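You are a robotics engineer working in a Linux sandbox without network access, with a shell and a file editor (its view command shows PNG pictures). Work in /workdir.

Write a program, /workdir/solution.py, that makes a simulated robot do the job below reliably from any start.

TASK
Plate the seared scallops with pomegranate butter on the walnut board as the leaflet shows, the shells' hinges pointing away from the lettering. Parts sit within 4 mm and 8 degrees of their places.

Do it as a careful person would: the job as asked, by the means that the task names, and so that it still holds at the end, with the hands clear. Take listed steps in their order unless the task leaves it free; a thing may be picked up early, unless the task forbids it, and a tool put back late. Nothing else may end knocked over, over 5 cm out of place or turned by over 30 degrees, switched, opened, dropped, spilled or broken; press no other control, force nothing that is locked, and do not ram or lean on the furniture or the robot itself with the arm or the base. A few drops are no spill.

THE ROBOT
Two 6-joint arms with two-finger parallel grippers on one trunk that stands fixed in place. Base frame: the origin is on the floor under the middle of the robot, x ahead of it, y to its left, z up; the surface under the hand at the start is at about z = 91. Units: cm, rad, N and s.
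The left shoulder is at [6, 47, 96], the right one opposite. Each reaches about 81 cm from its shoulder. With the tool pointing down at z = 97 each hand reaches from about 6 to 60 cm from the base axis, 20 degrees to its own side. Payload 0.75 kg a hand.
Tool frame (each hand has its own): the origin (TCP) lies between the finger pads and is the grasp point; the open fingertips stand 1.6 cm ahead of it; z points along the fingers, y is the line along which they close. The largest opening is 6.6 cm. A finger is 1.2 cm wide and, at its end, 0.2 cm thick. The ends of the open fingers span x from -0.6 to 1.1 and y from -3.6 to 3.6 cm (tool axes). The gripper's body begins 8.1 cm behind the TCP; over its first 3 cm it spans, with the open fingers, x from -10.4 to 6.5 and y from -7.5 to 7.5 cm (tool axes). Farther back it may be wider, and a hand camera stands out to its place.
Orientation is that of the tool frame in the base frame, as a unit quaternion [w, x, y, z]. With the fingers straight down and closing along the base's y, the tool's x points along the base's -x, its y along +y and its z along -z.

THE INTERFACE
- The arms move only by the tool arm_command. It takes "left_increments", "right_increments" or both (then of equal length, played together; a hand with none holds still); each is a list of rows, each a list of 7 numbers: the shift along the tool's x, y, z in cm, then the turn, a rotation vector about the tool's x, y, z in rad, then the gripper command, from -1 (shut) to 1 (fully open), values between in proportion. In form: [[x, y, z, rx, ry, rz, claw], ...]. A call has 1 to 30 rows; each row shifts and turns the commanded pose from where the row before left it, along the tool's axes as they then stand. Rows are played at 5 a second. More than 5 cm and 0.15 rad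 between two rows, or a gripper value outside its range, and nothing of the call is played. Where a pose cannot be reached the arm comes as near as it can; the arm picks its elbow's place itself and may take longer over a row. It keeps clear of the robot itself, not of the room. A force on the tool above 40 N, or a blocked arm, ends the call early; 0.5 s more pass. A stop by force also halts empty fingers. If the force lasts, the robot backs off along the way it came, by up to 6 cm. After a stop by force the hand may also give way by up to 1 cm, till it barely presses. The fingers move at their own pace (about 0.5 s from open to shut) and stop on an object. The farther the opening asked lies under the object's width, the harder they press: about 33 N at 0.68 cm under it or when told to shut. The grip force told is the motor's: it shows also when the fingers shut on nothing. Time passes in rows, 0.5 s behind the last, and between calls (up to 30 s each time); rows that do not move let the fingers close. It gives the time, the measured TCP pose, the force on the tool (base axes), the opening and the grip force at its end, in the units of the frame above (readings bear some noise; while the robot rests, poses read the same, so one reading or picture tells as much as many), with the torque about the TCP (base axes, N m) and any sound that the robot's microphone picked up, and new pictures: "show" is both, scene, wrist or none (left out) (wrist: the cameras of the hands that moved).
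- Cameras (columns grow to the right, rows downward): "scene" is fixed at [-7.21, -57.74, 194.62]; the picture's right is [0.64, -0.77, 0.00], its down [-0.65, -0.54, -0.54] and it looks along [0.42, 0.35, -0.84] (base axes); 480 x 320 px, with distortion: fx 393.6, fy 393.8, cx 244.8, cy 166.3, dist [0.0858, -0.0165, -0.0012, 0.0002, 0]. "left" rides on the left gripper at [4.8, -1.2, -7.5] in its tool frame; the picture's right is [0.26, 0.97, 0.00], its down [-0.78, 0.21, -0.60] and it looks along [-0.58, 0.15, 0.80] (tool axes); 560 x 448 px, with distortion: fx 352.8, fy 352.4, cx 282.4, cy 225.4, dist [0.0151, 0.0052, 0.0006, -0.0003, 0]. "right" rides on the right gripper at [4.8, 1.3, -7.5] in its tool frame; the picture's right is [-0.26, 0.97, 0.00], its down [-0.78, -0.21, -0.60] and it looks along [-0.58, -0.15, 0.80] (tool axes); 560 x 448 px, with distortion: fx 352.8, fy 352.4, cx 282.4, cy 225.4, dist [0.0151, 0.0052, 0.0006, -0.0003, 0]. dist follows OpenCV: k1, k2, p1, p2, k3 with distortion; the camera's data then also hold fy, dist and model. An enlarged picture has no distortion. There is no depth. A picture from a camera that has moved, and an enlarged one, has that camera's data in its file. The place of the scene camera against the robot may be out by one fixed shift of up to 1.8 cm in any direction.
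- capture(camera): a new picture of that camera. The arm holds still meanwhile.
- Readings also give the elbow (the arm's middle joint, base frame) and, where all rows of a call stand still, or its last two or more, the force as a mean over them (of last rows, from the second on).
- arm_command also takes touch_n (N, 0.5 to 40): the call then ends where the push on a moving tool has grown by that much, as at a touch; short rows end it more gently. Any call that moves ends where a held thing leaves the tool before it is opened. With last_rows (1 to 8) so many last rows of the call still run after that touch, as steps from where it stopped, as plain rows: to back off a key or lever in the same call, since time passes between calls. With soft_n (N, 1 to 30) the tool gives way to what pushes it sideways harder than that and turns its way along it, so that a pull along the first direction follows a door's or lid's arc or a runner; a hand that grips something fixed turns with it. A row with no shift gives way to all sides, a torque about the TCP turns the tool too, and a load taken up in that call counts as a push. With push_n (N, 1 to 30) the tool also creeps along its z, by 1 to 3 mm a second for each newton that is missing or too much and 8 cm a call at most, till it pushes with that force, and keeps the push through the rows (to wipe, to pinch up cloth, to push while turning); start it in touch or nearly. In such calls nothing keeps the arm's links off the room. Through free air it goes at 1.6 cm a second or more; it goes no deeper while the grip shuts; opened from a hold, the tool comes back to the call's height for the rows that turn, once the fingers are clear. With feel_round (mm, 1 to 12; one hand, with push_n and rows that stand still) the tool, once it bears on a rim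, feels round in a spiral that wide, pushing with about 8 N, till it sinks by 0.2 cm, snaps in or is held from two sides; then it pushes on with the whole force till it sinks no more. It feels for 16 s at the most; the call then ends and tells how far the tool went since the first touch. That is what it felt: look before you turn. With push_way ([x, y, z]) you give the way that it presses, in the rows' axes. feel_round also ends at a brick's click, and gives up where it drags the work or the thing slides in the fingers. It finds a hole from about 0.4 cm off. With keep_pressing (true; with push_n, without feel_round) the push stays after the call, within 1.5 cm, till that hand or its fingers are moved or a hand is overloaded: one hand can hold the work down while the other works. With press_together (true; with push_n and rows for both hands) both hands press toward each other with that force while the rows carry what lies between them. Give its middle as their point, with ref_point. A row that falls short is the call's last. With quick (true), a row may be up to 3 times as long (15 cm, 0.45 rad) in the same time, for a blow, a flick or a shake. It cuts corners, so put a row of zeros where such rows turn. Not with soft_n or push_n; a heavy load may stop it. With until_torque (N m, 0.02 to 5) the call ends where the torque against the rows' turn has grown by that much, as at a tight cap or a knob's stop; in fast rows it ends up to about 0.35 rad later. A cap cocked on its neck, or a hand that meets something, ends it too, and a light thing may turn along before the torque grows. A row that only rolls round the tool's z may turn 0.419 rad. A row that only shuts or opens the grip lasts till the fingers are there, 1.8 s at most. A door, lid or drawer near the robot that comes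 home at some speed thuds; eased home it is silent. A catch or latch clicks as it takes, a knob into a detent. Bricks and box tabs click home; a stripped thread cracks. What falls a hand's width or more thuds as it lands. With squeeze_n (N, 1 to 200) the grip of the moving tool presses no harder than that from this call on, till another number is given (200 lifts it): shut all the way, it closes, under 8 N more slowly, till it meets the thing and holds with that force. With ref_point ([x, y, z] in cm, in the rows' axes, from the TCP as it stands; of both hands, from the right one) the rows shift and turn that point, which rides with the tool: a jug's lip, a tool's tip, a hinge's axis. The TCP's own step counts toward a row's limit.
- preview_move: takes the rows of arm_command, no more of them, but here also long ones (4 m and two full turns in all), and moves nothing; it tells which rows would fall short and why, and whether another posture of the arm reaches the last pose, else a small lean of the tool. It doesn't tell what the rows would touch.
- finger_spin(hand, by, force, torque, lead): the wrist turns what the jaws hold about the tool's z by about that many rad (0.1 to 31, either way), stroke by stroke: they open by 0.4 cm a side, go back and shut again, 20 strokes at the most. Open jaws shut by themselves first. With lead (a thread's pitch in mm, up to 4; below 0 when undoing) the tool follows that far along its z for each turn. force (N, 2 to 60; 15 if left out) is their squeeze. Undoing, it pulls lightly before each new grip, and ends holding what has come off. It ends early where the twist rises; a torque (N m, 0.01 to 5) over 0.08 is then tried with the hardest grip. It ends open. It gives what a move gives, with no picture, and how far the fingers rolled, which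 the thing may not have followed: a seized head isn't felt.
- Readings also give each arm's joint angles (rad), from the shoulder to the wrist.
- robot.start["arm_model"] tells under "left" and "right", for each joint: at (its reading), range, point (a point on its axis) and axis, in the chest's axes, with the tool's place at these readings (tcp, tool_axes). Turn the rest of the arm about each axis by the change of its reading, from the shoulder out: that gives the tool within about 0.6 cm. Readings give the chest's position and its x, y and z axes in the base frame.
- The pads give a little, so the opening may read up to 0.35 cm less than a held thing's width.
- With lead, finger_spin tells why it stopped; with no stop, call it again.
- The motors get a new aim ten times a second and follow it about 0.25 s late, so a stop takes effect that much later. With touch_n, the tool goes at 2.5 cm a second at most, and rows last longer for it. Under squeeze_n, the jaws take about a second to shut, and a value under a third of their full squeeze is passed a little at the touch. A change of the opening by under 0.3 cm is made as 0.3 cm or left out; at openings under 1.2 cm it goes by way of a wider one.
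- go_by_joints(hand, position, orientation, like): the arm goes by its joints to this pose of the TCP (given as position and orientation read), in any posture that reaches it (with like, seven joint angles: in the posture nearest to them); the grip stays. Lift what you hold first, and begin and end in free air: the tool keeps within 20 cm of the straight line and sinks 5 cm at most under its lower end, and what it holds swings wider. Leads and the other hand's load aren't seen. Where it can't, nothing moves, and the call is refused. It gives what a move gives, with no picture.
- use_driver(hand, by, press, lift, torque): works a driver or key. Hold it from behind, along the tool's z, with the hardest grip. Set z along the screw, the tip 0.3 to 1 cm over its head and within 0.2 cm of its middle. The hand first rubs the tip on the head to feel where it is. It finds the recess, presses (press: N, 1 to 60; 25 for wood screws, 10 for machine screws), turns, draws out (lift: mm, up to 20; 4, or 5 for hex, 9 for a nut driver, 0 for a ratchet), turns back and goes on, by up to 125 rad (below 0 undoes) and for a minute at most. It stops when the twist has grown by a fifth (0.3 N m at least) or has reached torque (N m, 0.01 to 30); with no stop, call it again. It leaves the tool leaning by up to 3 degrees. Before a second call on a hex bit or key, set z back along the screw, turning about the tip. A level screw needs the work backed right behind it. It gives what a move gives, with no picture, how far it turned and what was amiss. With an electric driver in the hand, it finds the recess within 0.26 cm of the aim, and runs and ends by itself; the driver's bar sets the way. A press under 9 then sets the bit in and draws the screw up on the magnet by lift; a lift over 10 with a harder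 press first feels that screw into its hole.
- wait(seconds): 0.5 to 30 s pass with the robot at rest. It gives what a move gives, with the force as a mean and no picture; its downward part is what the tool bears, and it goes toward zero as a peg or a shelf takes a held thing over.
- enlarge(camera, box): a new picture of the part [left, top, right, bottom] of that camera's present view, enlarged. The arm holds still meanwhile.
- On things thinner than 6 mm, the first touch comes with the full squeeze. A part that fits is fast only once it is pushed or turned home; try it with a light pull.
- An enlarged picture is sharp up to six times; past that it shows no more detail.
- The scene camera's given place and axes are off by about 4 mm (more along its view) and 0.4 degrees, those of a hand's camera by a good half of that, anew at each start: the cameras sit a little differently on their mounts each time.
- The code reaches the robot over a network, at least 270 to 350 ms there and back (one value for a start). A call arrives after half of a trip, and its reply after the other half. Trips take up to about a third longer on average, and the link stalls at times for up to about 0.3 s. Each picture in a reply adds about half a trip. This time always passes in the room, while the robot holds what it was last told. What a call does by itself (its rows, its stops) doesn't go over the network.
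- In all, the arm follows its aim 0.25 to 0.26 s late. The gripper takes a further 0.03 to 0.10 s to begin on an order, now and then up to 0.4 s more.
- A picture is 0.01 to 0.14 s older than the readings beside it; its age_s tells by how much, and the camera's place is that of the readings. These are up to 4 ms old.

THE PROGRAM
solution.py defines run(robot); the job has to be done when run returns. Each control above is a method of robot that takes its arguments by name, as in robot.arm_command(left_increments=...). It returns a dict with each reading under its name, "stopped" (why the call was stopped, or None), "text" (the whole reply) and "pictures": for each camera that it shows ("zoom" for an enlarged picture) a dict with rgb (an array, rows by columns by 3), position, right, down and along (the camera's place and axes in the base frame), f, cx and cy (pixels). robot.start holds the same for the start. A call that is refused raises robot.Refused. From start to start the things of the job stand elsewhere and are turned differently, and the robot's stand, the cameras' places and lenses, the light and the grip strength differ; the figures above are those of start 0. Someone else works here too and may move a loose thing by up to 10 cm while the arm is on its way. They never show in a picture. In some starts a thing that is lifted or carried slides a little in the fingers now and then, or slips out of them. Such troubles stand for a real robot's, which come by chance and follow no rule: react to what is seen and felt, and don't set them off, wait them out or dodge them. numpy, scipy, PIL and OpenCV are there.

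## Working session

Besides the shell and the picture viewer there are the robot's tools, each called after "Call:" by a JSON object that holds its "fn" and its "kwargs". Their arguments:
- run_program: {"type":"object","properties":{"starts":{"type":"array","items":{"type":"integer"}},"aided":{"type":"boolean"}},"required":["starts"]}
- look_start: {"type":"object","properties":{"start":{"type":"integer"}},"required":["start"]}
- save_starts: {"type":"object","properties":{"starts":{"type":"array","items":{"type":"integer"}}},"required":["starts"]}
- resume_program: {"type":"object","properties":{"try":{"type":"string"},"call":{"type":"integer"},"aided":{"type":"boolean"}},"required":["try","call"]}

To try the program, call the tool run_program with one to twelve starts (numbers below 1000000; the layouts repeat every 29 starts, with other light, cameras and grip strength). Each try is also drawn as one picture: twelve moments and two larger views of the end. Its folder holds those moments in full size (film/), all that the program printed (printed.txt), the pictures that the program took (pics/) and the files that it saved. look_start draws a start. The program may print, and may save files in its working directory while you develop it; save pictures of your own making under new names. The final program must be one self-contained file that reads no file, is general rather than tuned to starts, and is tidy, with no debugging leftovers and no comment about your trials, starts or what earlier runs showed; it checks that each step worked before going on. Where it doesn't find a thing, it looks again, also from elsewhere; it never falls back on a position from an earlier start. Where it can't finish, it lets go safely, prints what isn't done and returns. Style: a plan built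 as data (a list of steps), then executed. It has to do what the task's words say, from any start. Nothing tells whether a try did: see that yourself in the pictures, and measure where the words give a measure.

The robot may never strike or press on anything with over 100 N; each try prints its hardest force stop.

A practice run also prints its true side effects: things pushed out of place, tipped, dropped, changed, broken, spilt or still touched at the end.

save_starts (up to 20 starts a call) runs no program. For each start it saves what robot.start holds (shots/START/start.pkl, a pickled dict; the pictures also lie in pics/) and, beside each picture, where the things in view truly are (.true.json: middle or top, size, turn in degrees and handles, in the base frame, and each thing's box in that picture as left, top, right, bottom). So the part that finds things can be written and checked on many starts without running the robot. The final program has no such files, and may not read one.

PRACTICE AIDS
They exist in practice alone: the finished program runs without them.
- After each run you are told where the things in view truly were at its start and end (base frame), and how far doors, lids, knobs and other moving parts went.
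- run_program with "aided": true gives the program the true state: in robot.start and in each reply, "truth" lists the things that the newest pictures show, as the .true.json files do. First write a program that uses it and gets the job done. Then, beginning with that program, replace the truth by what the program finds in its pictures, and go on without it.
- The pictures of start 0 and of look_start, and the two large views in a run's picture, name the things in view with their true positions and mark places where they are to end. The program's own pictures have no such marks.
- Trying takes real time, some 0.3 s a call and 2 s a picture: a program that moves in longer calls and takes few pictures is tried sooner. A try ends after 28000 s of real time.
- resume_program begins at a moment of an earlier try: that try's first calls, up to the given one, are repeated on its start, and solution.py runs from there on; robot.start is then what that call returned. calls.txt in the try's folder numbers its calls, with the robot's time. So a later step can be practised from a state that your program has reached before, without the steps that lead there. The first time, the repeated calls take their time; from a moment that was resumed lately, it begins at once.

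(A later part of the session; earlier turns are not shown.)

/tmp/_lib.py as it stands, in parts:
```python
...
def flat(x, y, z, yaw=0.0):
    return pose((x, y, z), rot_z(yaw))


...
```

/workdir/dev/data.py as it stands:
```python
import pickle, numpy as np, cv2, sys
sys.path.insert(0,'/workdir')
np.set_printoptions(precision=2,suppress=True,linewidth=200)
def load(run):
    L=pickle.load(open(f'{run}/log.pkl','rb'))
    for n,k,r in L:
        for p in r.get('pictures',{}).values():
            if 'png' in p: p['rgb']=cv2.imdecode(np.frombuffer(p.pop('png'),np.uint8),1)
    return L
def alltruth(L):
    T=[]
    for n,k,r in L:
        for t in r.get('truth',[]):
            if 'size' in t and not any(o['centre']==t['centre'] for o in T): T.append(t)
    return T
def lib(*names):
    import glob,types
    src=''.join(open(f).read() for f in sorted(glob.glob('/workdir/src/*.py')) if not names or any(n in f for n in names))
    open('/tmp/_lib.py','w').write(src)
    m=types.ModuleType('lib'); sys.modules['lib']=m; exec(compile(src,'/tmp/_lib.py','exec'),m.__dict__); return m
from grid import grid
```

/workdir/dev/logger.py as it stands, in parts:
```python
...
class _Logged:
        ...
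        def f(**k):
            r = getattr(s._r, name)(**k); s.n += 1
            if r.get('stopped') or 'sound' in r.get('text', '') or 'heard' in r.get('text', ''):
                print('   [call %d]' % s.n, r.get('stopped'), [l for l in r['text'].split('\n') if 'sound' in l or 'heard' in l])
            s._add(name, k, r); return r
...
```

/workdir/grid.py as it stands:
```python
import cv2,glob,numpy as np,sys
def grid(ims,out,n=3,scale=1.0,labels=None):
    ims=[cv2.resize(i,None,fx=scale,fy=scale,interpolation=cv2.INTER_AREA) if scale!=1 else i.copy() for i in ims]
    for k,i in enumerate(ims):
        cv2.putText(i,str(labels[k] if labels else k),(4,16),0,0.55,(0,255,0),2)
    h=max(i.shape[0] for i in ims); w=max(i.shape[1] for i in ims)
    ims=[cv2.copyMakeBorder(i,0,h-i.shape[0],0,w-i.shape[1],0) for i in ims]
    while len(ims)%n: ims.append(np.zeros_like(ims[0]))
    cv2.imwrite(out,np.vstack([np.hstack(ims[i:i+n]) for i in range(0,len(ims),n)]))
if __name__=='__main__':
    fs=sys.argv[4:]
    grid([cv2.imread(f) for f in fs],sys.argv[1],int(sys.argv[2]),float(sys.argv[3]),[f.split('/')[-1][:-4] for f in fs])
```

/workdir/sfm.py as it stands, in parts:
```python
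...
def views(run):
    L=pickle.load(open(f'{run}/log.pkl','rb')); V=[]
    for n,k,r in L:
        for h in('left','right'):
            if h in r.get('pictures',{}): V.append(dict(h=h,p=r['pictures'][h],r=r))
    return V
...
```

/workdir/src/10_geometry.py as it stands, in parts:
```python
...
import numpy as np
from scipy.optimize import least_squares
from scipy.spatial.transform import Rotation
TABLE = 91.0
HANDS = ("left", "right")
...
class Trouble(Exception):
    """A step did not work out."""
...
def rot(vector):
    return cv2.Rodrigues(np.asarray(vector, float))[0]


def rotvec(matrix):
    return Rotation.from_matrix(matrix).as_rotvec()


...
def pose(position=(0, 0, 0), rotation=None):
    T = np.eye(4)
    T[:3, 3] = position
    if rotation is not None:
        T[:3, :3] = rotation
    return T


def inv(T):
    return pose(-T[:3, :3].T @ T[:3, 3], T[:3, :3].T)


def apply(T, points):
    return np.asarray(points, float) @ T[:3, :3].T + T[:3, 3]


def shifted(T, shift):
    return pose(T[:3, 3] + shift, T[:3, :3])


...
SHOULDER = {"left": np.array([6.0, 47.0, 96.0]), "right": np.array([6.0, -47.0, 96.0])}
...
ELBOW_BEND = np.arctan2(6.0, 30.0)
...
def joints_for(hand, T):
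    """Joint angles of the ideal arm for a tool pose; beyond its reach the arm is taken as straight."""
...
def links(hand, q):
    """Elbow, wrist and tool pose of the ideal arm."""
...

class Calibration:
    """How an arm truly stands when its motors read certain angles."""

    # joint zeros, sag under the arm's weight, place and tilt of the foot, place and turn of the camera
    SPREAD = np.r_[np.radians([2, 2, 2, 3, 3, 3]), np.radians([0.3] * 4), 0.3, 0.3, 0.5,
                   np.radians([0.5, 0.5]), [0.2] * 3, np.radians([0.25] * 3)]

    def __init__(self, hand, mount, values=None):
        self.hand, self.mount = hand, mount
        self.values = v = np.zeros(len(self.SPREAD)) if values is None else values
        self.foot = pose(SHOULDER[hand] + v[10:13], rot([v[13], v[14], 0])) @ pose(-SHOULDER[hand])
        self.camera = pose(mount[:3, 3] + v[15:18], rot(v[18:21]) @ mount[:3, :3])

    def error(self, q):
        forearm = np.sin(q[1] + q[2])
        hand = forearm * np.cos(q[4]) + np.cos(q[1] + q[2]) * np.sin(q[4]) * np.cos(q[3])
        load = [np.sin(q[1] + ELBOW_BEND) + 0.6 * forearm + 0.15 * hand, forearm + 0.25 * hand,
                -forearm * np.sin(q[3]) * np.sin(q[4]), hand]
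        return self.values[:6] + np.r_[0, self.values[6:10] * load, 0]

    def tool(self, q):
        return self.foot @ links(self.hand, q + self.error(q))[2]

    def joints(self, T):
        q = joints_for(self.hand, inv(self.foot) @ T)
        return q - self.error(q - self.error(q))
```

View /workdir/view/a.png

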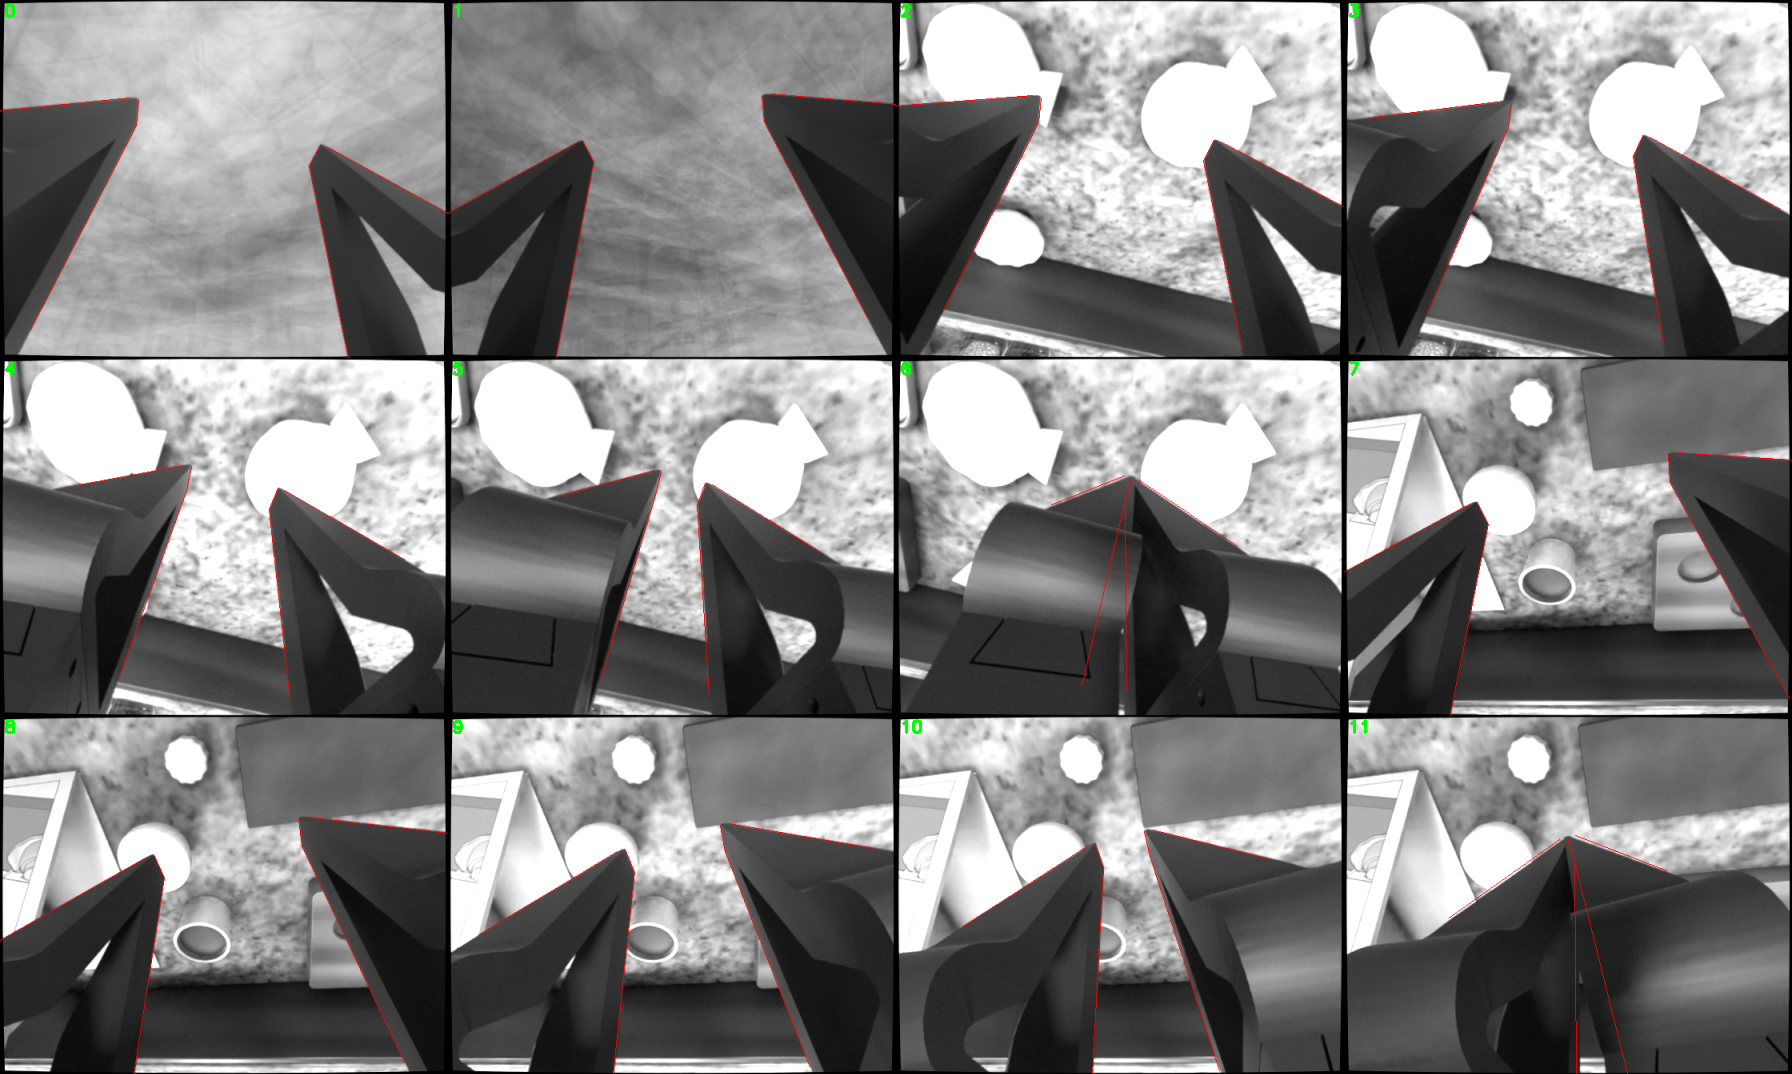

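```bash
cd /workdir && python3 - <<'E'
s=open('src/10_geometry.py').read()
i=s.index('class Calibration:')
s=s[:i]+'''class Calibration:
    """How an arm truly stands when its motors read certain angles."""

    # joint zeros, sag under the arm's weight, place and tilt of the foot, place and turn of the tool
    SPREAD = np.r_[np.radians([2, 2, 2, 3, 3, 3]), np.radians([0.3] * 4), 0.3, 0.3, 0.5,
                   np.radians([0.5, 0.5]), [0.06] * 3, np.radians([0.25] * 3)]

    def __init__(self, hand, values=None):
        self.hand = hand
        self.values = v = np.zeros(len(self.SPREAD)) if values is None else values
        self.foot = pose(SHOULDER[hand] + v[10:13], rot([v[13], v[14], 0])) @ pose(-SHOULDER[hand])
        self.play = pose(v[15:18], rot(v[18:21]))

    def error(self, q):
        forearm = np.sin(q[1] + q[2])
        hand = forearm * np.cos(q[4]) + np.cos(q[1] + q[2]) * np.sin(q[4]) * np.cos(q[3])
        load = [np.sin(q[1] + ELBOW_BEND) + 0.6 * forearm + 0.15 * hand, forearm + 0.25 * hand,
                -forearm * np.sin(q[3]) * np.sin(q[4]), hand]
        return self.values[:6] + np.r_[0, self.values[6:10] * load, 0]

    def tool(self, q):
        return self.foot @ links(self.hand, q + self.error(q))[2] @ self.play

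    def joints(self, T):
        q = joints_for(self.hand, inv(self.foot) @ T @ inv(self.play))
        return q - self.error(q - self.error(q))
'''
open('src/10_geometry.py','w').write(s)
E
cat > src/20_views.py <<'E'


# ---------------------------------------------------------------- pictures

# Corners of a finger in tool axes, with y counted outward from its pad.
BLADE = np.array([[0.84, 0, 1.6], [0.84, 0.28, 1.6], [-0.12, 0, 1.6], [-0.12, 0.28, 1.6],
                  [1.83, 2.09, -3.0], [-2.27, 0.59, -4.5], [2.05, 0.55, -4.0], [2.05, 2.5, -4.0],
                  [-2.27, 2.5, -4.5]])
KNUCKLE = np.array([[x, y, z] for y in (0.4, 2.6)
                    for x, z in ((2.0, -3.8), (2.7, -4.5), (2.85, -5.1), (2.4, -6.4), (-3.2, -7.0), (-2.3, -4.6))])


def both_fingers(corners, width):
    return [(corners + [0, width / 2, 0]) * [1, side, 1] for side in (-1, 1)]


def camera_pose(picture):
    u, _, vt = np.linalg.svd(np.array([picture["right"], picture["down"], picture["along"]], float).T)
    return pose(picture["position"], u @ vt)


def tool_pose(reply, hand):
    w, x, y, z = reply[hand + "_orientation"]
    return pose(reply[hand + "_position"], Rotation.from_quat([x, y, z, w]).as_matrix())


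def sample(image, uv):
    uv = np.asarray(uv, np.float32)
    return cv2.remap(image, uv[..., 0], uv[..., 1], cv2.INTER_LINEAR, borderMode=cv2.BORDER_REPLICATE)


class Eye:
    """The camera of a hand: where the readings put it on the tool, and where it truly sits."""

    def __init__(self, hand, reply):
        self.hand = hand
        self.mount = inv(tool_pose(reply, hand)) @ camera_pose(reply["pictures"][hand])
        self.seat = self.mount
        self.calibration = Calibration(hand)
        self.counter = np.array([150.0, 120.0, 90.0])


class View:
    """A picture of a hand's camera, freed of distortion."""

    def __init__(self, eye, reply):
        picture = reply["pictures"][eye.hand]
        self.eye, self.hand, self.width = eye, eye.hand, reply[eye.hand + "_width"]
        self.K = np.array([[picture["f"], 0, picture["cx"]],
                           [0, picture.get("fy", picture["f"]), picture["cy"]], [0, 0, 1.0]])
        self.size = picture["rgb"].shape[1::-1]
        maps = cv2.initUndistortRectifyMap(self.K, np.array(picture.get("dist", np.zeros(5)), float), None,
                                           self.K, self.size, cv2.CV_32FC1)
        self.rgb = cv2.remap(picture["rgb"], *maps, cv2.INTER_CUBIC, borderMode=cv2.BORDER_REPLICATE)
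        self.framed = (maps[0] > 2) & (maps[0] < self.size[0] - 3) & (maps[1] > 2) & (maps[1] < self.size[1] - 3)
        self.camera_read, self.tool_read = camera_pose(picture), tool_pose(reply, eye.hand)
        self.settle()

    def settle(self):
        """Work out from where the picture was taken, and which of its pixels the fingers leave free."""
        self.q = joints_for(self.hand, self.camera_read @ inv(self.eye.mount))
        self.tool = self.eye.calibration.tool(self.q)
        self.camera = self.tool @ self.eye.seat
        fingers = both_fingers(BLADE, self.width) + both_fingers(KNUCKLE, self.width)
        self.free = self.framed & ~self.covered([apply(self.tool, part) for part in fingers], 4)

    def pixels(self, seen):
        """Pixels of points given in the camera's axes."""
        return (seen / np.maximum(seen[..., 2:], 0.3)) @ self.K[:2].T

    def project(self, points):
        return self.pixels(apply(inv(self.camera), points))

    def rays(self, uv):
        """Directions of pixels in the camera's axes."""
        uv = np.asarray(uv, float)
        return np.concatenate([uv, np.ones_like(uv[..., :1])], -1) @ np.linalg.inv(self.K).T

    def hit(self, uv, z):
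        return on_level(self.camera, self.rays(uv), z)

    def covered(self, pieces, margin=0):
        """Pixels that convex pieces cover."""
        mask = np.zeros(self.size[::-1], np.uint8)
        for piece in pieces:
            hull = cv2.convexHull(np.clip(self.project(piece), -3000, 3000).round().astype(np.int32))
            cv2.fillConvexPoly(mask, hull, 1)
            if margin:
                cv2.polylines(mask, [hull], True, 1, 2 * margin)
        return mask > 0

    def shows(self, uv, mask=None):
        u, v = np.moveaxis(np.round(uv).astype(int), -1, 0)
        inside = (u >= 0) & (v >= 0) & (u < self.size[0]) & (v < self.size[1])
        return inside & (self.free if mask is None else mask)[np.where(inside, v, 0), np.where(inside, u, 0)]


def on_level(camera, rays, z):
    d = rays @ camera[:3, :3].T
    return camera[:3, 3] + d * (z - camera[2, 3]) / np.minimum(d[..., 2:], -1e-3)


def level_grid(x, y, z, step):
    """Points of a level rectangle as a picture whose rows run along x."""
    return np.stack(np.broadcast_arrays(np.arange(*x, step)[:, None], np.arange(*y, step)[None, :], z), -1)


def gauss_newton(residuals, values, spread, widths, centre=None):
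    """Robust least squares with a prior of the given spread; outliers lose weight beyond each width in turn."""
    values, spread = np.array(values, float), np.asarray(spread, float)
    centre = np.zeros_like(values) if centre is None else centre
    for width in widths:
        r = residuals(values)
        J = np.stack([(residuals(values + 1e-4 * step) - r) * 1e4 for step in np.diag(spread)], 1)
        weight = 1 / (1 + (r / width) ** 2)
        H = J.T @ (J * weight[:, None]) + np.eye(len(values))
        values = values - spread * np.linalg.solve(H, J.T @ (weight * r) + (values - centre) / spread)
    return values, np.linalg.inv(H) * np.outer(spread, spread)
E
cat > src/30_calibrate.py <<'E'


# ---------------------------------------------------------------- calibration

def seat_camera(eye, views):
    """Find how the camera sits against the open fingers, which stand out dark in the mean of many pictures."""
    mounts = np.array([inv(view.tool_read) @ view.camera_read for view in views])
    eye.mount = pose(mounts[:, :3, 3].mean(0), Rotation.from_matrix(mounts[:, :3, :3]).mean().as_matrix())
    mean = np.mean([np.minimum(view.rgb.max(2), 170) for view in views], 0).astype(np.float32)
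    view, shift = views[0], np.zeros(3)
    fingers = both_fingers(BLADE, np.median([view.width for view in views]))
    edges = [(f[a] + (f[b] - f[a]) * np.linspace(*span)[:, None], f.mean(0)) for f in fingers
             for a, b, span in ((1, 4, (0.03, 0.5, 14)), (0, 2, (0.25, 0.75, 6)), (2, 5, (0.05, 0.65, 14)))]

    def project(points, shift):
        return view.pixels(apply(inv(shifted(eye.mount, shift)), points))

    for reach in (30, 20, 10, 5, 3):
        points, found, normals = [], [], []
        for line, middle in edges:
            uv = project(line, shift)
            normal = (uv[-1] - uv[0])[::-1] * [1, -1] / np.linalg.norm(uv[-1] - uv[0])
            normal *= np.sign(normal @ (uv[0] - project(middle, shift)))
            steps = np.arange(-reach, reach + 0.1, 0.25)
            rise = gaussian_filter1d(sample(mean, uv[:, None] + steps[:, None] * normal), 4, order=1)
            good = (rise.max(1) > 1.5) & view.shows(uv, view.framed)
            points += list(line[good])
            found += list((uv + steps[rise.argmax(1), None] * normal)[good])
            normals += [normal] * int(good.sum())
        if len(points) < 30:
            raise Trouble(f"the {eye.hand} fingers do not show in the pictures")
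        shift, _ = gauss_newton(lambda s: ((project(points, s) - found) * normals).sum(1), shift,
                                [0.3] * 3, [reach, reach / 2, reach / 4])
    eye.seat = shifted(eye.mount, shift)


def counter_features(view, step=0.06):
    """Spots of the counter's pattern, looked for in the picture as it would be from straight above."""
    x, y, z = view.camera[:3, 3]
    span = 1.7 * (z - TABLE)
    grid = level_grid((x - span, x + span), (y - span, y + span), TABLE, step)
    uv = view.project(grid)
    mask = view.shows(uv) & (np.hypot(grid[..., 0] - x, grid[..., 1] - y) < span)
    left, top, width, height = cv2.boundingRect(mask.astype(np.uint8))
    if min(width, height) < 40:
        return np.zeros((0, 3)), None
    box = np.s_[top:top + height, left:left + width]
    grey = sample(cv2.cvtColor(view.rgb, cv2.COLOR_RGB2GRAY), uv[box])
    spots, codes = cv2.SIFT_create(2500, contrastThreshold=0.015).detectAndCompute(
        grey, cv2.erode(mask[box].astype(np.uint8), np.ones((9, 9))))
    places = grid[top, left] + step * np.array([[s.pt[1], s.pt[0], 0] for s in spots]).reshape(-1, 3)
    return view.rays(view.project(places)), codes


def shared_spots(a, b, slack):
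    """Rays of two views that point at the same spots of one level surface."""
    (rays_a, codes_a), (rays_b, codes_b) = a.features, b.features
    if min(len(rays_a), len(rays_b)) < 15:
        return None
    at_a, at_b = (on_level(v.camera, rays, TABLE)[:, :2] for v, rays in ((a, rays_a), (b, rays_b)))
    near = cdist(at_a, at_b) < slack
    if near.any(1).sum() < 15:
        return None
    pairs = np.array([(m[0].queryIdx, m[0].trainIdx)
                      for m in cv2.BFMatcher().knnMatch(codes_a, codes_b, 2, mask=near.astype(np.uint8))
                      if len(m) == 2 and m[0].distance < 0.7 * m[1].distance])
    if len(pairs) < 14:
        return None
    H, agree = cv2.findHomography(at_a[pairs[:, 0]], at_b[pairs[:, 1]], cv2.RANSAC, 0.08)
    if H is None or agree.sum() < 14:
        return None
    pairs = pairs[agree.ravel() > 0]
    pairs = pairs[np.linspace(0, len(pairs) - 1, min(len(pairs), 40)).astype(int)]
    return rays_a[pairs[:, 0]], rays_b[pairs[:, 1]]


class Calibrator:
    """Fits the errors of both arms so that all their pictures agree on the pattern of the counter."""

    def __init__(self, eyes):
        self.eyes, self.views, self.matches = eyes, [], []

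    def add(self, view, slack):
        view.features = counter_features(view)
        for i, other in enumerate(self.views):
            shared = shared_spots(other, view, slack)
            if shared:
                self.matches += [(i, len(self.views), *a, *b) for a, b in zip(*shared)]
        self.views.append(view)

    def solve(self, widths):
        """Returns the share of the matched spots that agree."""
        if len(self.matches) < 200:
            raise Trouble("the counter shows too little pattern to calibrate the arms")
        matches = np.array(self.matches)
        index, rays = matches[:, :2].astype(int), matches[:, 2:].reshape(-1, 2, 3)

        def gaps(values):
            arms = {hand: Calibration(hand, v) for hand, v in zip(HANDS, values.reshape(2, -1))}
            cameras = np.array([arms[v.hand].tool(v.q) @ v.eye.seat for v in self.views])[index]
            d = np.einsum("nkij,nkj->nki", cameras[..., :3, :3], rays)
            height = cameras[..., 2:3, 3] - TABLE
            at = cameras[..., :2, 3] - d[..., :2] * height / d[..., 2:]
            return ((at[:, 0] - at[:, 1]) / (0.006 * height.mean(1))).ravel()

        values, self.doubt = gauss_newton(gaps, np.concatenate([self.eyes[h].calibration.values for h in HANDS]),
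                                 np.tile(Calibration.SPREAD, 2), widths)
        for hand, v in zip(HANDS, values.reshape(2, -1)):
            self.eyes[hand].calibration = Calibration(hand, v)
        for view in self.views:
            view.settle()
        self.res = gaps(values)
        return np.mean(np.abs(gaps(values)) < 1)
E
sed -i 's/^from scipy.optimize import least_squares/from scipy.ndimage import gaussian_filter1d\nfrom scipy.spatial.distance import cdist/' src/10_geometry.py
cat > dev/cal.py <<'E'
import sys,time; sys.path.insert(0,'/workdir/dev')
from data import *
S=lib('10_','20_','30_')
def setup(run,n=22):
    L=load(run); eyes={h:S.Eye(h,L[0][2]) for h in S.HANDS}
    V=[S.View(eyes[h],r) for _,k,r in L[1:] for h in S.HANDS if h in r['pictures']]
    for h in S.HANDS: S.seat_camera(eyes[h],[v for v in V[:n] if v.hand==h])
    for v in V: v.settle()
    return L,eyes,V
if __name__=='__main__':
  for run in sys.argv[1:]:
    t=time.time(); L,eyes,V=setup(run); C=S.Calibrator(eyes)
    for v in V[:22]: C.add(v,4.0)
    t1=time.time(); sh=C.solve([30,15,8,4,2,1,.5,.5,.5]); print(run,len(C.matches),'share',round(sh,2),'med',np.median(abs(C.res)).round(3),'t',round(t1-t),round(time.time()-t1))
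    for v in V: v.settle()
    T1=[v.tool.copy() for v in V]; 
    for v in V[22:]: C.add(v,1.0)
    sh=C.solve([4,2,1,.5,.5,.5]); print('  ',len(C.matches),'share',round(sh,2),'med',np.median(abs(C.res)).round(3))
    for h in S.HANDS:
        d=np.array([np.r_[(v.tool[:3,3]-T[:3,3])*10,np.degrees(S.rotvec(v.tool[:3,:3]@T[:3,:3].T))] for v,T in zip(V[22:],T1[22:]) if v.hand==h])
        val=eyes[h].calibration.values
        print('  ',h,'seat',eyes[h].seat[:3,3]-eyes[h].mount[:3,3],'low diff mean',d.mean(0),'sd',d.std(0)); print('      off',np.degrees(val[:6]),'sag',np.degrees(val[6:10]),'foot',val[10:13],np.degrees(val[13:15]),'play',val[15:18],np.degrees(val[18:]))
    for v in V: v.features=None
    pickle.dump({h:(e.mount,e.seat,e.calibration.values) for h,e in eyes.items()},open(run+'/cal.pkl','wb'))
E
time python3 dev/cal.py runs/009_*
```

```text
runs/009_start1 3328 share 0.94 med 0.149 t 9 1
   8644 share 0.9 med 0.21
   left seat [-0.44  0.2   0.16] low diff mean [-0.14  0.8   0.   -0.05 -0.01  0.02] sd [0.11 0.09 0.13 0.02 0.02 0.01]
      off [ 0.83 -0.08 -0.1  -0.55  0.54  2.76] sag [ 0.02  0.44  0.01 -0.09] foot [-0.2   0.04  0.03] [-0.06 -0.1 ] play [ 0.01 -0.    0.02] [-0.15  0.04  0.02]
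   right seat [-0.14  0.1   0.12] low diff mean [-0.29 -0.05  1.7   0.24 -0.15 -0.06] sd [0.08 0.13 0.29 0.05 0.02 0.02]
      off [ 0.2   0.2  -0.39  1.01  0.5  -3.18] sag [-0.   -0.16 -0.14  0.05] foot [ 0.2  -0.04 -0.1 ] [0.09 0.13] play [-0.04  0.05 -0.06] [-0.17  0.   -0.02]
runs/009_start12 3721 share 0.99 med 0.123 t 9 1
   12934 share 0.99 med 0.158
   left seat [ 0.02 -0.09  0.14] low diff mean [ 0.09  0.31 -0.39  0.01 -0.02  0.02] sd [0.14 0.09 0.1  0.02 0.01 0.01]
      off [-0.63 -0.24  0.17  1.02 -1.63 -1.62] sag [ 0.03  0.13 -0.08 -0.12] foot [-0.    0.03  0.14] [-0.04  0.12] play [-0.07  0.09  0.05] [-0.28  0.06 -0.01]
   right seat [-0.05  0.14  0.2 ] low diff mean [ 0.6   0.64 -0.17  0.   -0.01  0.04] sd [0.27 0.26 0.18 0.01 0.04 0.07]
      off [-0.7   0.32  0.51  1.67 -0.63 -1.44] sag [-0.01 -0.06 -0.    0.03] foot [ 0.   -0.03  0.05] [ 0.22 -0.47] play [-0.08  0.01  0.04] [ 0.03 -0.04 -0.01]
runs/009_start18 3977 share 0.95 med 0.118 t 9 1
   12380 share 0.97 med 0.145
   left seat [-0.13  0.22  0.13] low diff mean [ 0.36 -0.51 -0.32  0.01  0.01 -0.12] sd [0.21 0.17 0.09 0.03 0.05 0.03]
      off [ 0.91 -0.05 -0.   -1.68  0.96  0.5 ] sag [ 0.05 -0.17  0.09  0.09] foot [-0.12  0.14 -0.04] [-0.17  0.02] play [ 0.03 -0.02  0.05] [-0.19 -0.23  0.  ]
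   right seat [ 0.11  0.09 -0.31] low diff mean [-0.18  0.33 -0.39 -0.02 -0.16 -0.13] sd [0.14 0.22 0.41 0.06 0.08 0.01]
      off [-0.17  0.2   0.24  1.47 -0.35 -2.5 ] sag [-0.01  0.05 -0.16 -0.19] foot [ 0.12 -0.14  0.03] [ 0.22 -0.13] play [-0.02  0.04 -0.03] [ 0.18  0.01 -0.02]
runs/009_start21 3599 share 0.87 med 0.138 t 9 1
   11884 share 0.86 med 0.191
   left seat [-0.23  0.19  0.19] low diff mean [ 1.03 -1.71 -0.03  0.04  0.02 -0.3 ] sd [0.56 0.21 0.11 0.02 0.03 0.01]
      off [ 0.15  0.2   0.58 -1.39  0.26  1.53] sag [ 0.06 -0.48  0.06  0.09] foot [ 0.09 -0.02  0.12] [-0.01 -0.22] play [-0.03 -0.1   0.05] [0.21 0.09 0.01]
   right seat [-0.22 -0.07 -0.2 ] low diff mean [-0.42 -1.42  0.24 -0.05  0.03 -0.24] sd [0.37 0.27 0.14 0.04 0.05 0.02]
      off [ 0.54  0.05 -0.03 -2.69  0.98 -2.74] sag [ 0.02  0.15 -0.06 -0.03] foot [-0.09  0.02  0.04] [-0.38 -0.22] play [0.02 0.   0.01] [-0.09 -0.04 -0.02]
runs/009_start23 3831 share 1.0 med 0.131 t 8 1
   12937 share 0.99 med 0.182
   left seat [ 0.33 -0.28 -0.54] low diff mean [-0.71  0.05 -0.63 -0.02 -0.04  0.06] sd [0.17 0.26 0.08 0.05 0.06 0.01]
      off [ 1.   -0.02 -0.44 -3.11  1.69 -0.86] sag [ 0.13  0.2   0.   -0.11] foot [ 0.03 -0.05 -0.01] [-0.2  0.1] play [ 0.02  0.01 -0.01] [-0.08 -0.14 -0.01]
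   right seat [ 0.35  0.06 -0.46] low diff mean [-0.    0.54  0.04 -0.02  0.    0.09] sd [0.05 0.04 0.09 0.01 0.01 0.01]
      off [ 1.5   0.21  0.07 -4.57  1.29 -2.82] sag [-0.02 -0.38  0.25  0.1 ] foot [-0.03  0.05 -0.21] [-0.24 -0.06] play [-0.04  0.03 -0.08] [ 0.1  -0.01 -0.02]
runs/009_start27 3181 share 0.95 med 0.126 t 7 1
   11894 share 0.95 med 0.176
   left seat [ 0.21 -0.05 -0.07] low diff mean [-0.42  0.17 -0.06  0.09 -0.04  0.09] sd [0.32 0.27 0.11 0.05 0.06 0.05]
      off [ 0.01 -0.32 -0.12  2.3   1.09 -0.05] sag [ 0.04 -0.15  0.05  0.13] foot [-0.11 -0.1   0.04] [0.19 0.37] play [-0.09 -0.05  0.05] [-0.1  -0.06 -0.  ]
   right seat [ 0.1   0.07 -0.27] low diff mean [ 0.08  0.52  0.2   0.14 -0.    0.07] sd [0.12 0.09 0.09 0.03 0.02 0.01]
      off [ 0.95  0.28  0.17 -0.88 -2.74  1.87] sag [ 0.07  0.04 -0.16 -0.16] foot [0.11 0.1  0.02] [ 0.11 -0.34] play [ 0.   -0.02 -0.05] [-0.13 -0.22  0.01]
real	1m30.268s
user	1m38.953s
sys	0m7.892s
```

```bash
cd /workdir && cat > /tmp/a.py <<'E'
import sys; sys.path.insert(0,'/workdir/dev')
from data import *
import pickle
L=load('runs/007_start0')
ims=[(i,r['pictures']['zoom']['rgb'][...,::-1]) for i,(n,k,r) in enumerate(L) if 'zoom' in r.get('pictures',{})]
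print([(i,m.shape) for i,m in ims])
grid([cv2.resize(m,(380,int(380*m.shape[0]/m.shape[1]))) for i,m in ims],'view/a.png',5,1,[i for i,m in ims])
E
python3 /tmp/a.py
```

```text
[(148, (445, 560, 3)), (150, (445, 560, 3)), (153, (445, 560, 3)), (155, (445, 560, 3)), (158, (445, 560, 3)), (161, (445, 560, 3)), (170, (445, 560, 3)), (174, (445, 560, 3)), (178, (445, 560, 3))]
```

View /workdir/view/a.png

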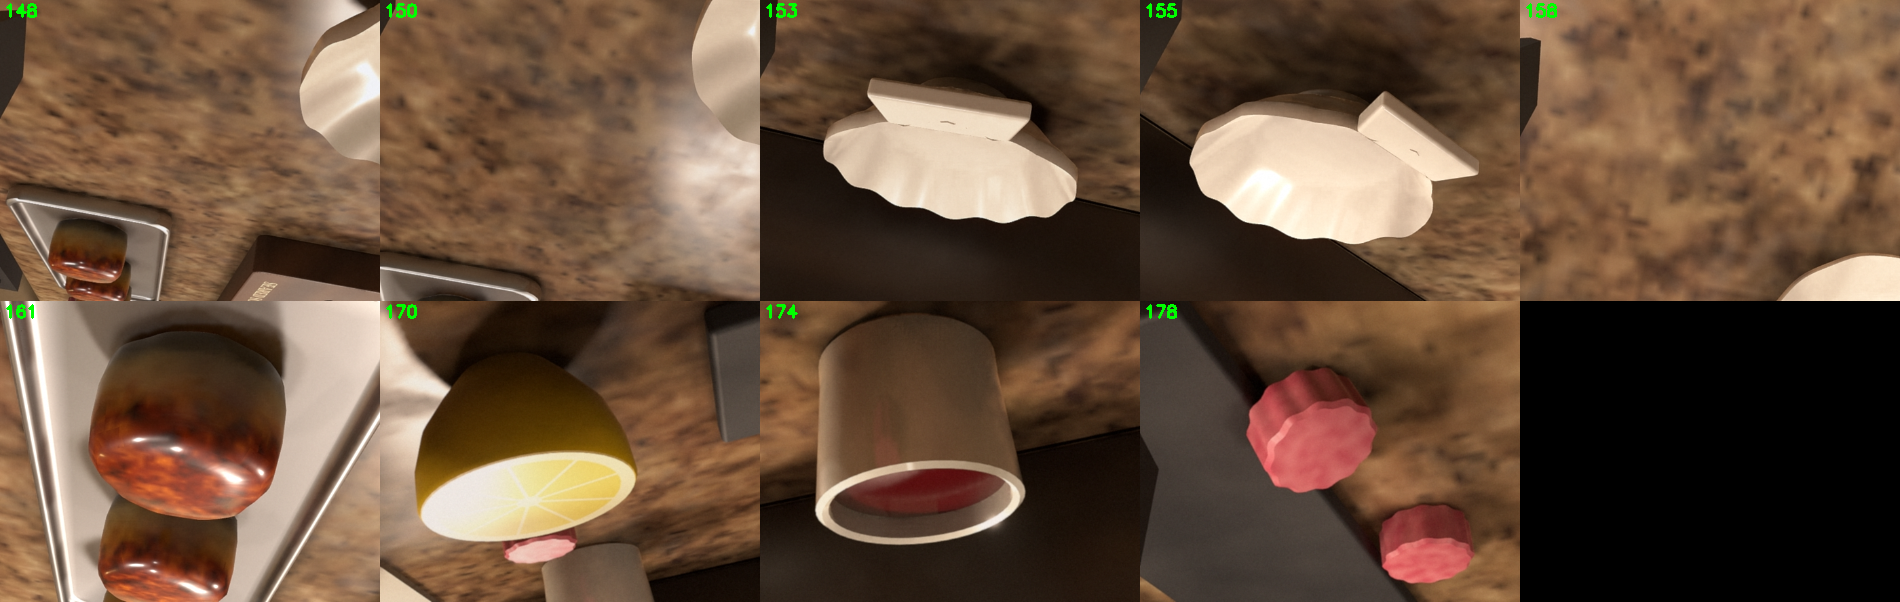

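```bash
cd /workdir && cat > /tmp/a.py <<'E'
import sys; sys.path.insert(0,'/workdir/dev')
from cal import *
run='runs/006_start0'
L,eyes,V=setup(run,90); C=S.Calibrator(eyes)
for v in V[::2]: C.add(v,4.0)
print(C.solve([30,15,8,4,2,1,.5,.5,.5]),len(C.matches))
for h in S.HANDS:
    val=eyes[h].calibration.values
    print('      off',np.degrees(val[:6]),'sag',np.degrees(val[6:10]),'foot',val[10:13],np.degrees(val[13:15]),'play',val[15:18],np.degrees(val[18:]))
pickle.dump({h:(e.mount,e.seat,e.calibration.values) for h,e in eyes.items()},open(run+'/cal.pkl','wb'))
E
python3 /tmp/a.py
cat >> dev/data.py <<'E'
def calibrated(S,run):
    L=load(run); eyes={h:S.Eye(h,L[0][2]) for h in S.HANDS}
    for h,(m,s,v) in pickle.load(open(run+'/cal.pkl','rb')).items(): eyes[h].mount,eyes[h].seat,eyes[h].calibration=m,s,S.Calibration(h,v)
    V=[S.View(eyes[h],r) for _,k,r in L[1:] for h in S.HANDS if h in r['pictures'] and h+'_width' in r]
    T=alltruth(L)
    return L,eyes,V,T
def ortho(S,V,T,z,half,res,mincos=0.8,mode='median'):
    G=S.apply(T,S.level_grid((-half[0],half[0]),(-half[1],half[1]),0,res)); G[...,2]=z; st=[]
    for v in V:
        d=G-v.camera[:3,3]; uv=v.project(G); ok=v.shows(uv)&(-d[...,2]>mincos*np.linalg.norm(d,axis=-1))&(d@v.camera[:3,2]>1)
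        if ok.mean()>0.05: st.append(np.where(ok[...,None],S.sample(v.rgb,uv),np.nan).astype(np.float16))
    if not st: return np.zeros(G.shape,np.uint8)
    import warnings; warnings.simplefilter('ignore')
    return np.nan_to_num(np.nanmean(np.array(st,np.float32),0)).astype(np.uint8)
def ruled(im,half,res,step=1.0):
    # rows: x, cols: y  -> shown with x to the right, y up
    im=np.ascontiguousarray(im.transpose(1,0,2)[::-1,:,::-1]); H,W=im.shape[:2]
    for a in np.arange(-int(half[0]),half[0],step):
        for b in np.arange(-int(half[1]),half[1],step):
            cv2.drawMarker(im,(int(round((a+half[0])/res)),H-1-int(round((b+half[1])/res))),(255,0,0) if a or b else (0,0,255),cv2.MARKER_CROSS,5,1)
    return im
E
cat > /tmp/b.py <<'E'
import sys; sys.path.insert(0,'/workdir/dev')
from data import *
S=lib('10_','20_','30_')
L,eyes,V,T=calibrated(S,'runs/006_start0'); ims=[]
for t in T:
    if 'shell' in t['name']:
        P=S.flat(*t['centre'],np.radians(t['yaw']))
        for z in (93.4,93.0): ims.append(ruled(ortho(S,V,P,z,(5,5),0.0167,0.7),(5,5),0.0167))
grid(ims[::2]+ims[1::2],'view/a.png',3)
E
python3 /tmp/b.py
```

```text
0.9453428920751361 17994
      off [ 0.86  0.33  0.56 -1.23 -0.2   1.45] sag [0.01 0.03 0.   0.06] foot [-0.05 -0.05  0.16] [-0.09 -0.6 ] play [-0.    0.08  0.04] [-0.05 -0.03  0.01]
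      off [ 1.17 -0.59 -0.5  -2.25 -1.05  2.07] sag [ 0.06  0.33  0.04 -0.16] foot [0.05 0.05 0.01] [-0.38  0.55] play [-0.09  0.06 -0.03] [ 0.06 -0.1   0.01]
```

View /workdir/view/a.png

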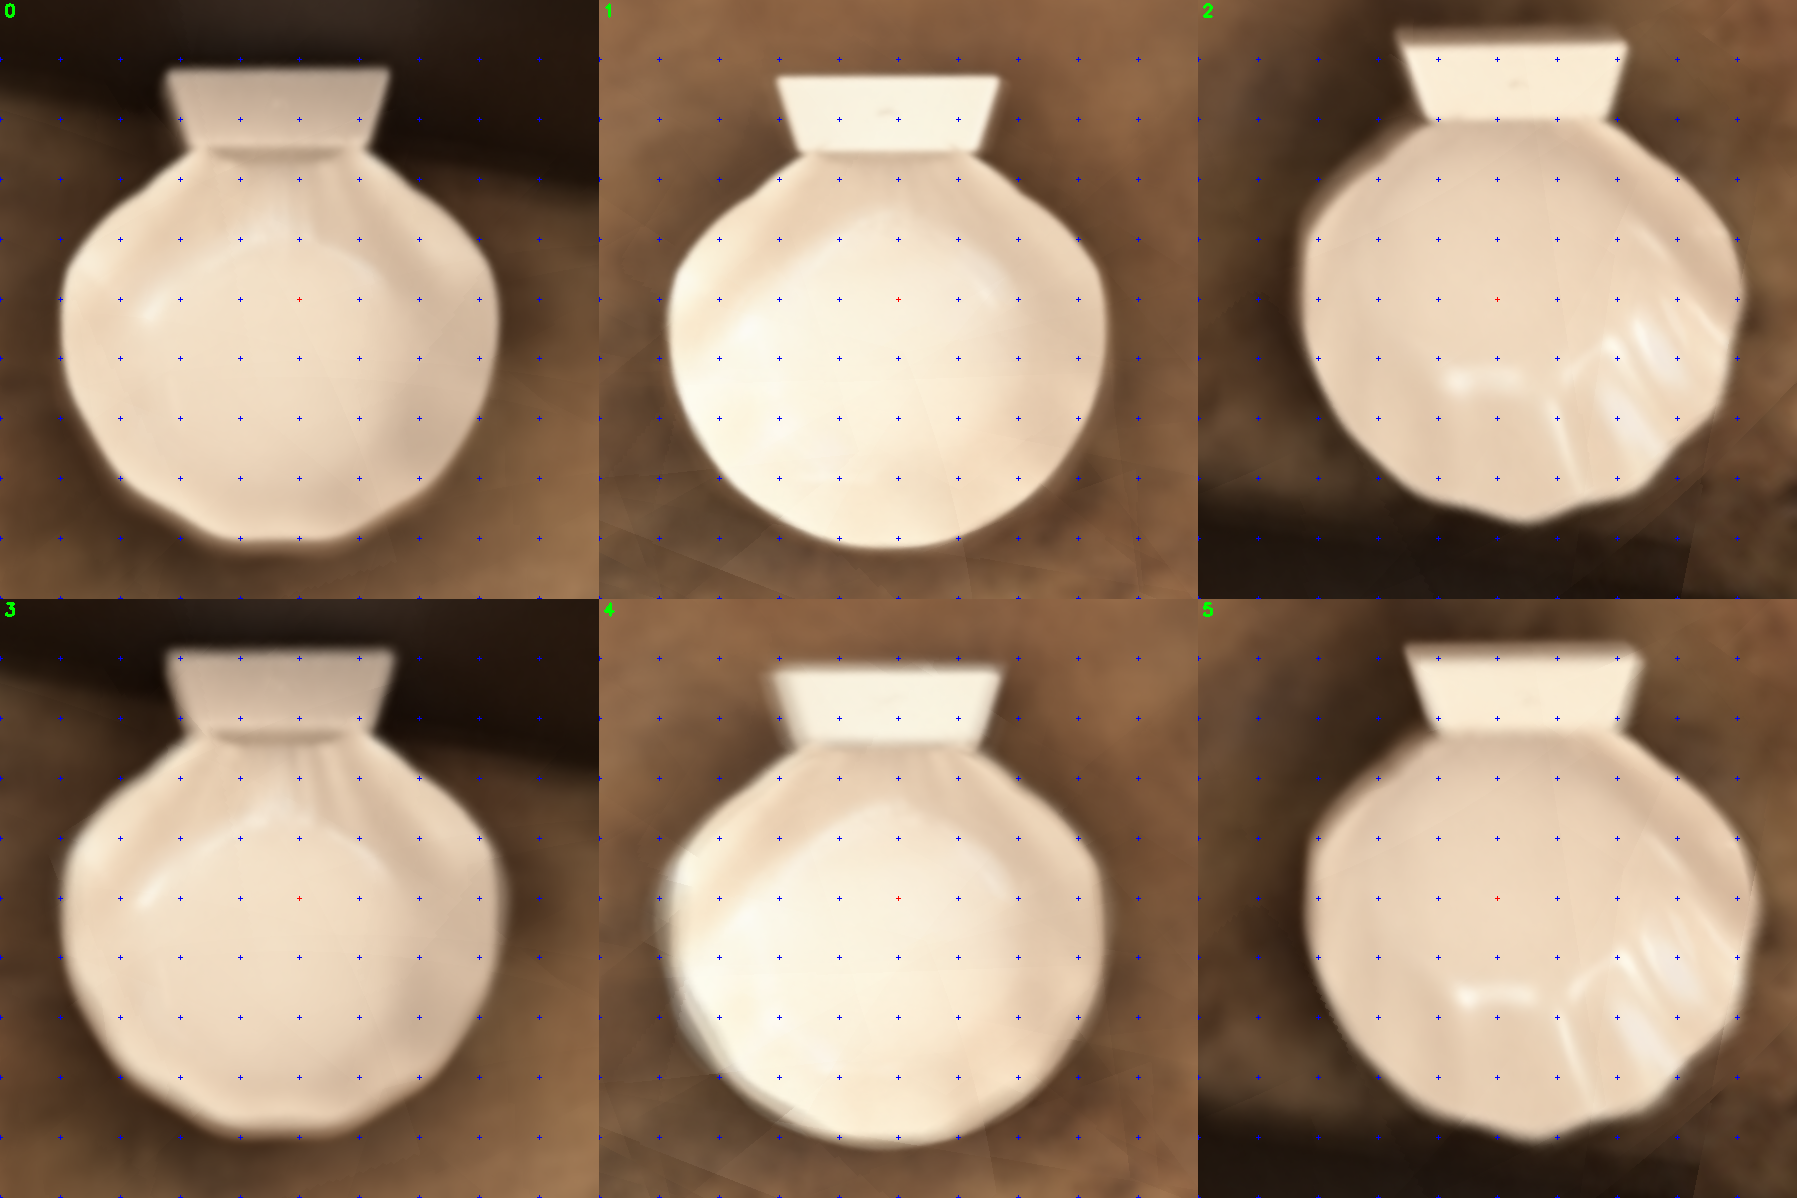

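```bash
cd /workdir && cp runs/006_start0/cal.pkl runs/007_start0/ && cat > /tmp/b.py <<'E'
import sys; sys.path.insert(0,'/workdir/dev')
from data import *
S=lib('10_','20_','30_')
L,eyes,V,T=calibrated(S,'runs/006_start0'); ims=[]
for t in T:
    if 'board' in t['name']:
        P=S.flat(*t['centre'],np.radians(t['yaw']))
        for z in (93.0,92.6): ims.append(ruled(ortho(S,V,P,z,(20,7),0.02,0.7),(20,7),0.02))
ims=[np.clip(i*1.6,0,255).astype(np.uint8) for i in ims]
grid(ims,'view/a.png',1)
E
python3 /tmp/b.py
```

```text
(no output)
```

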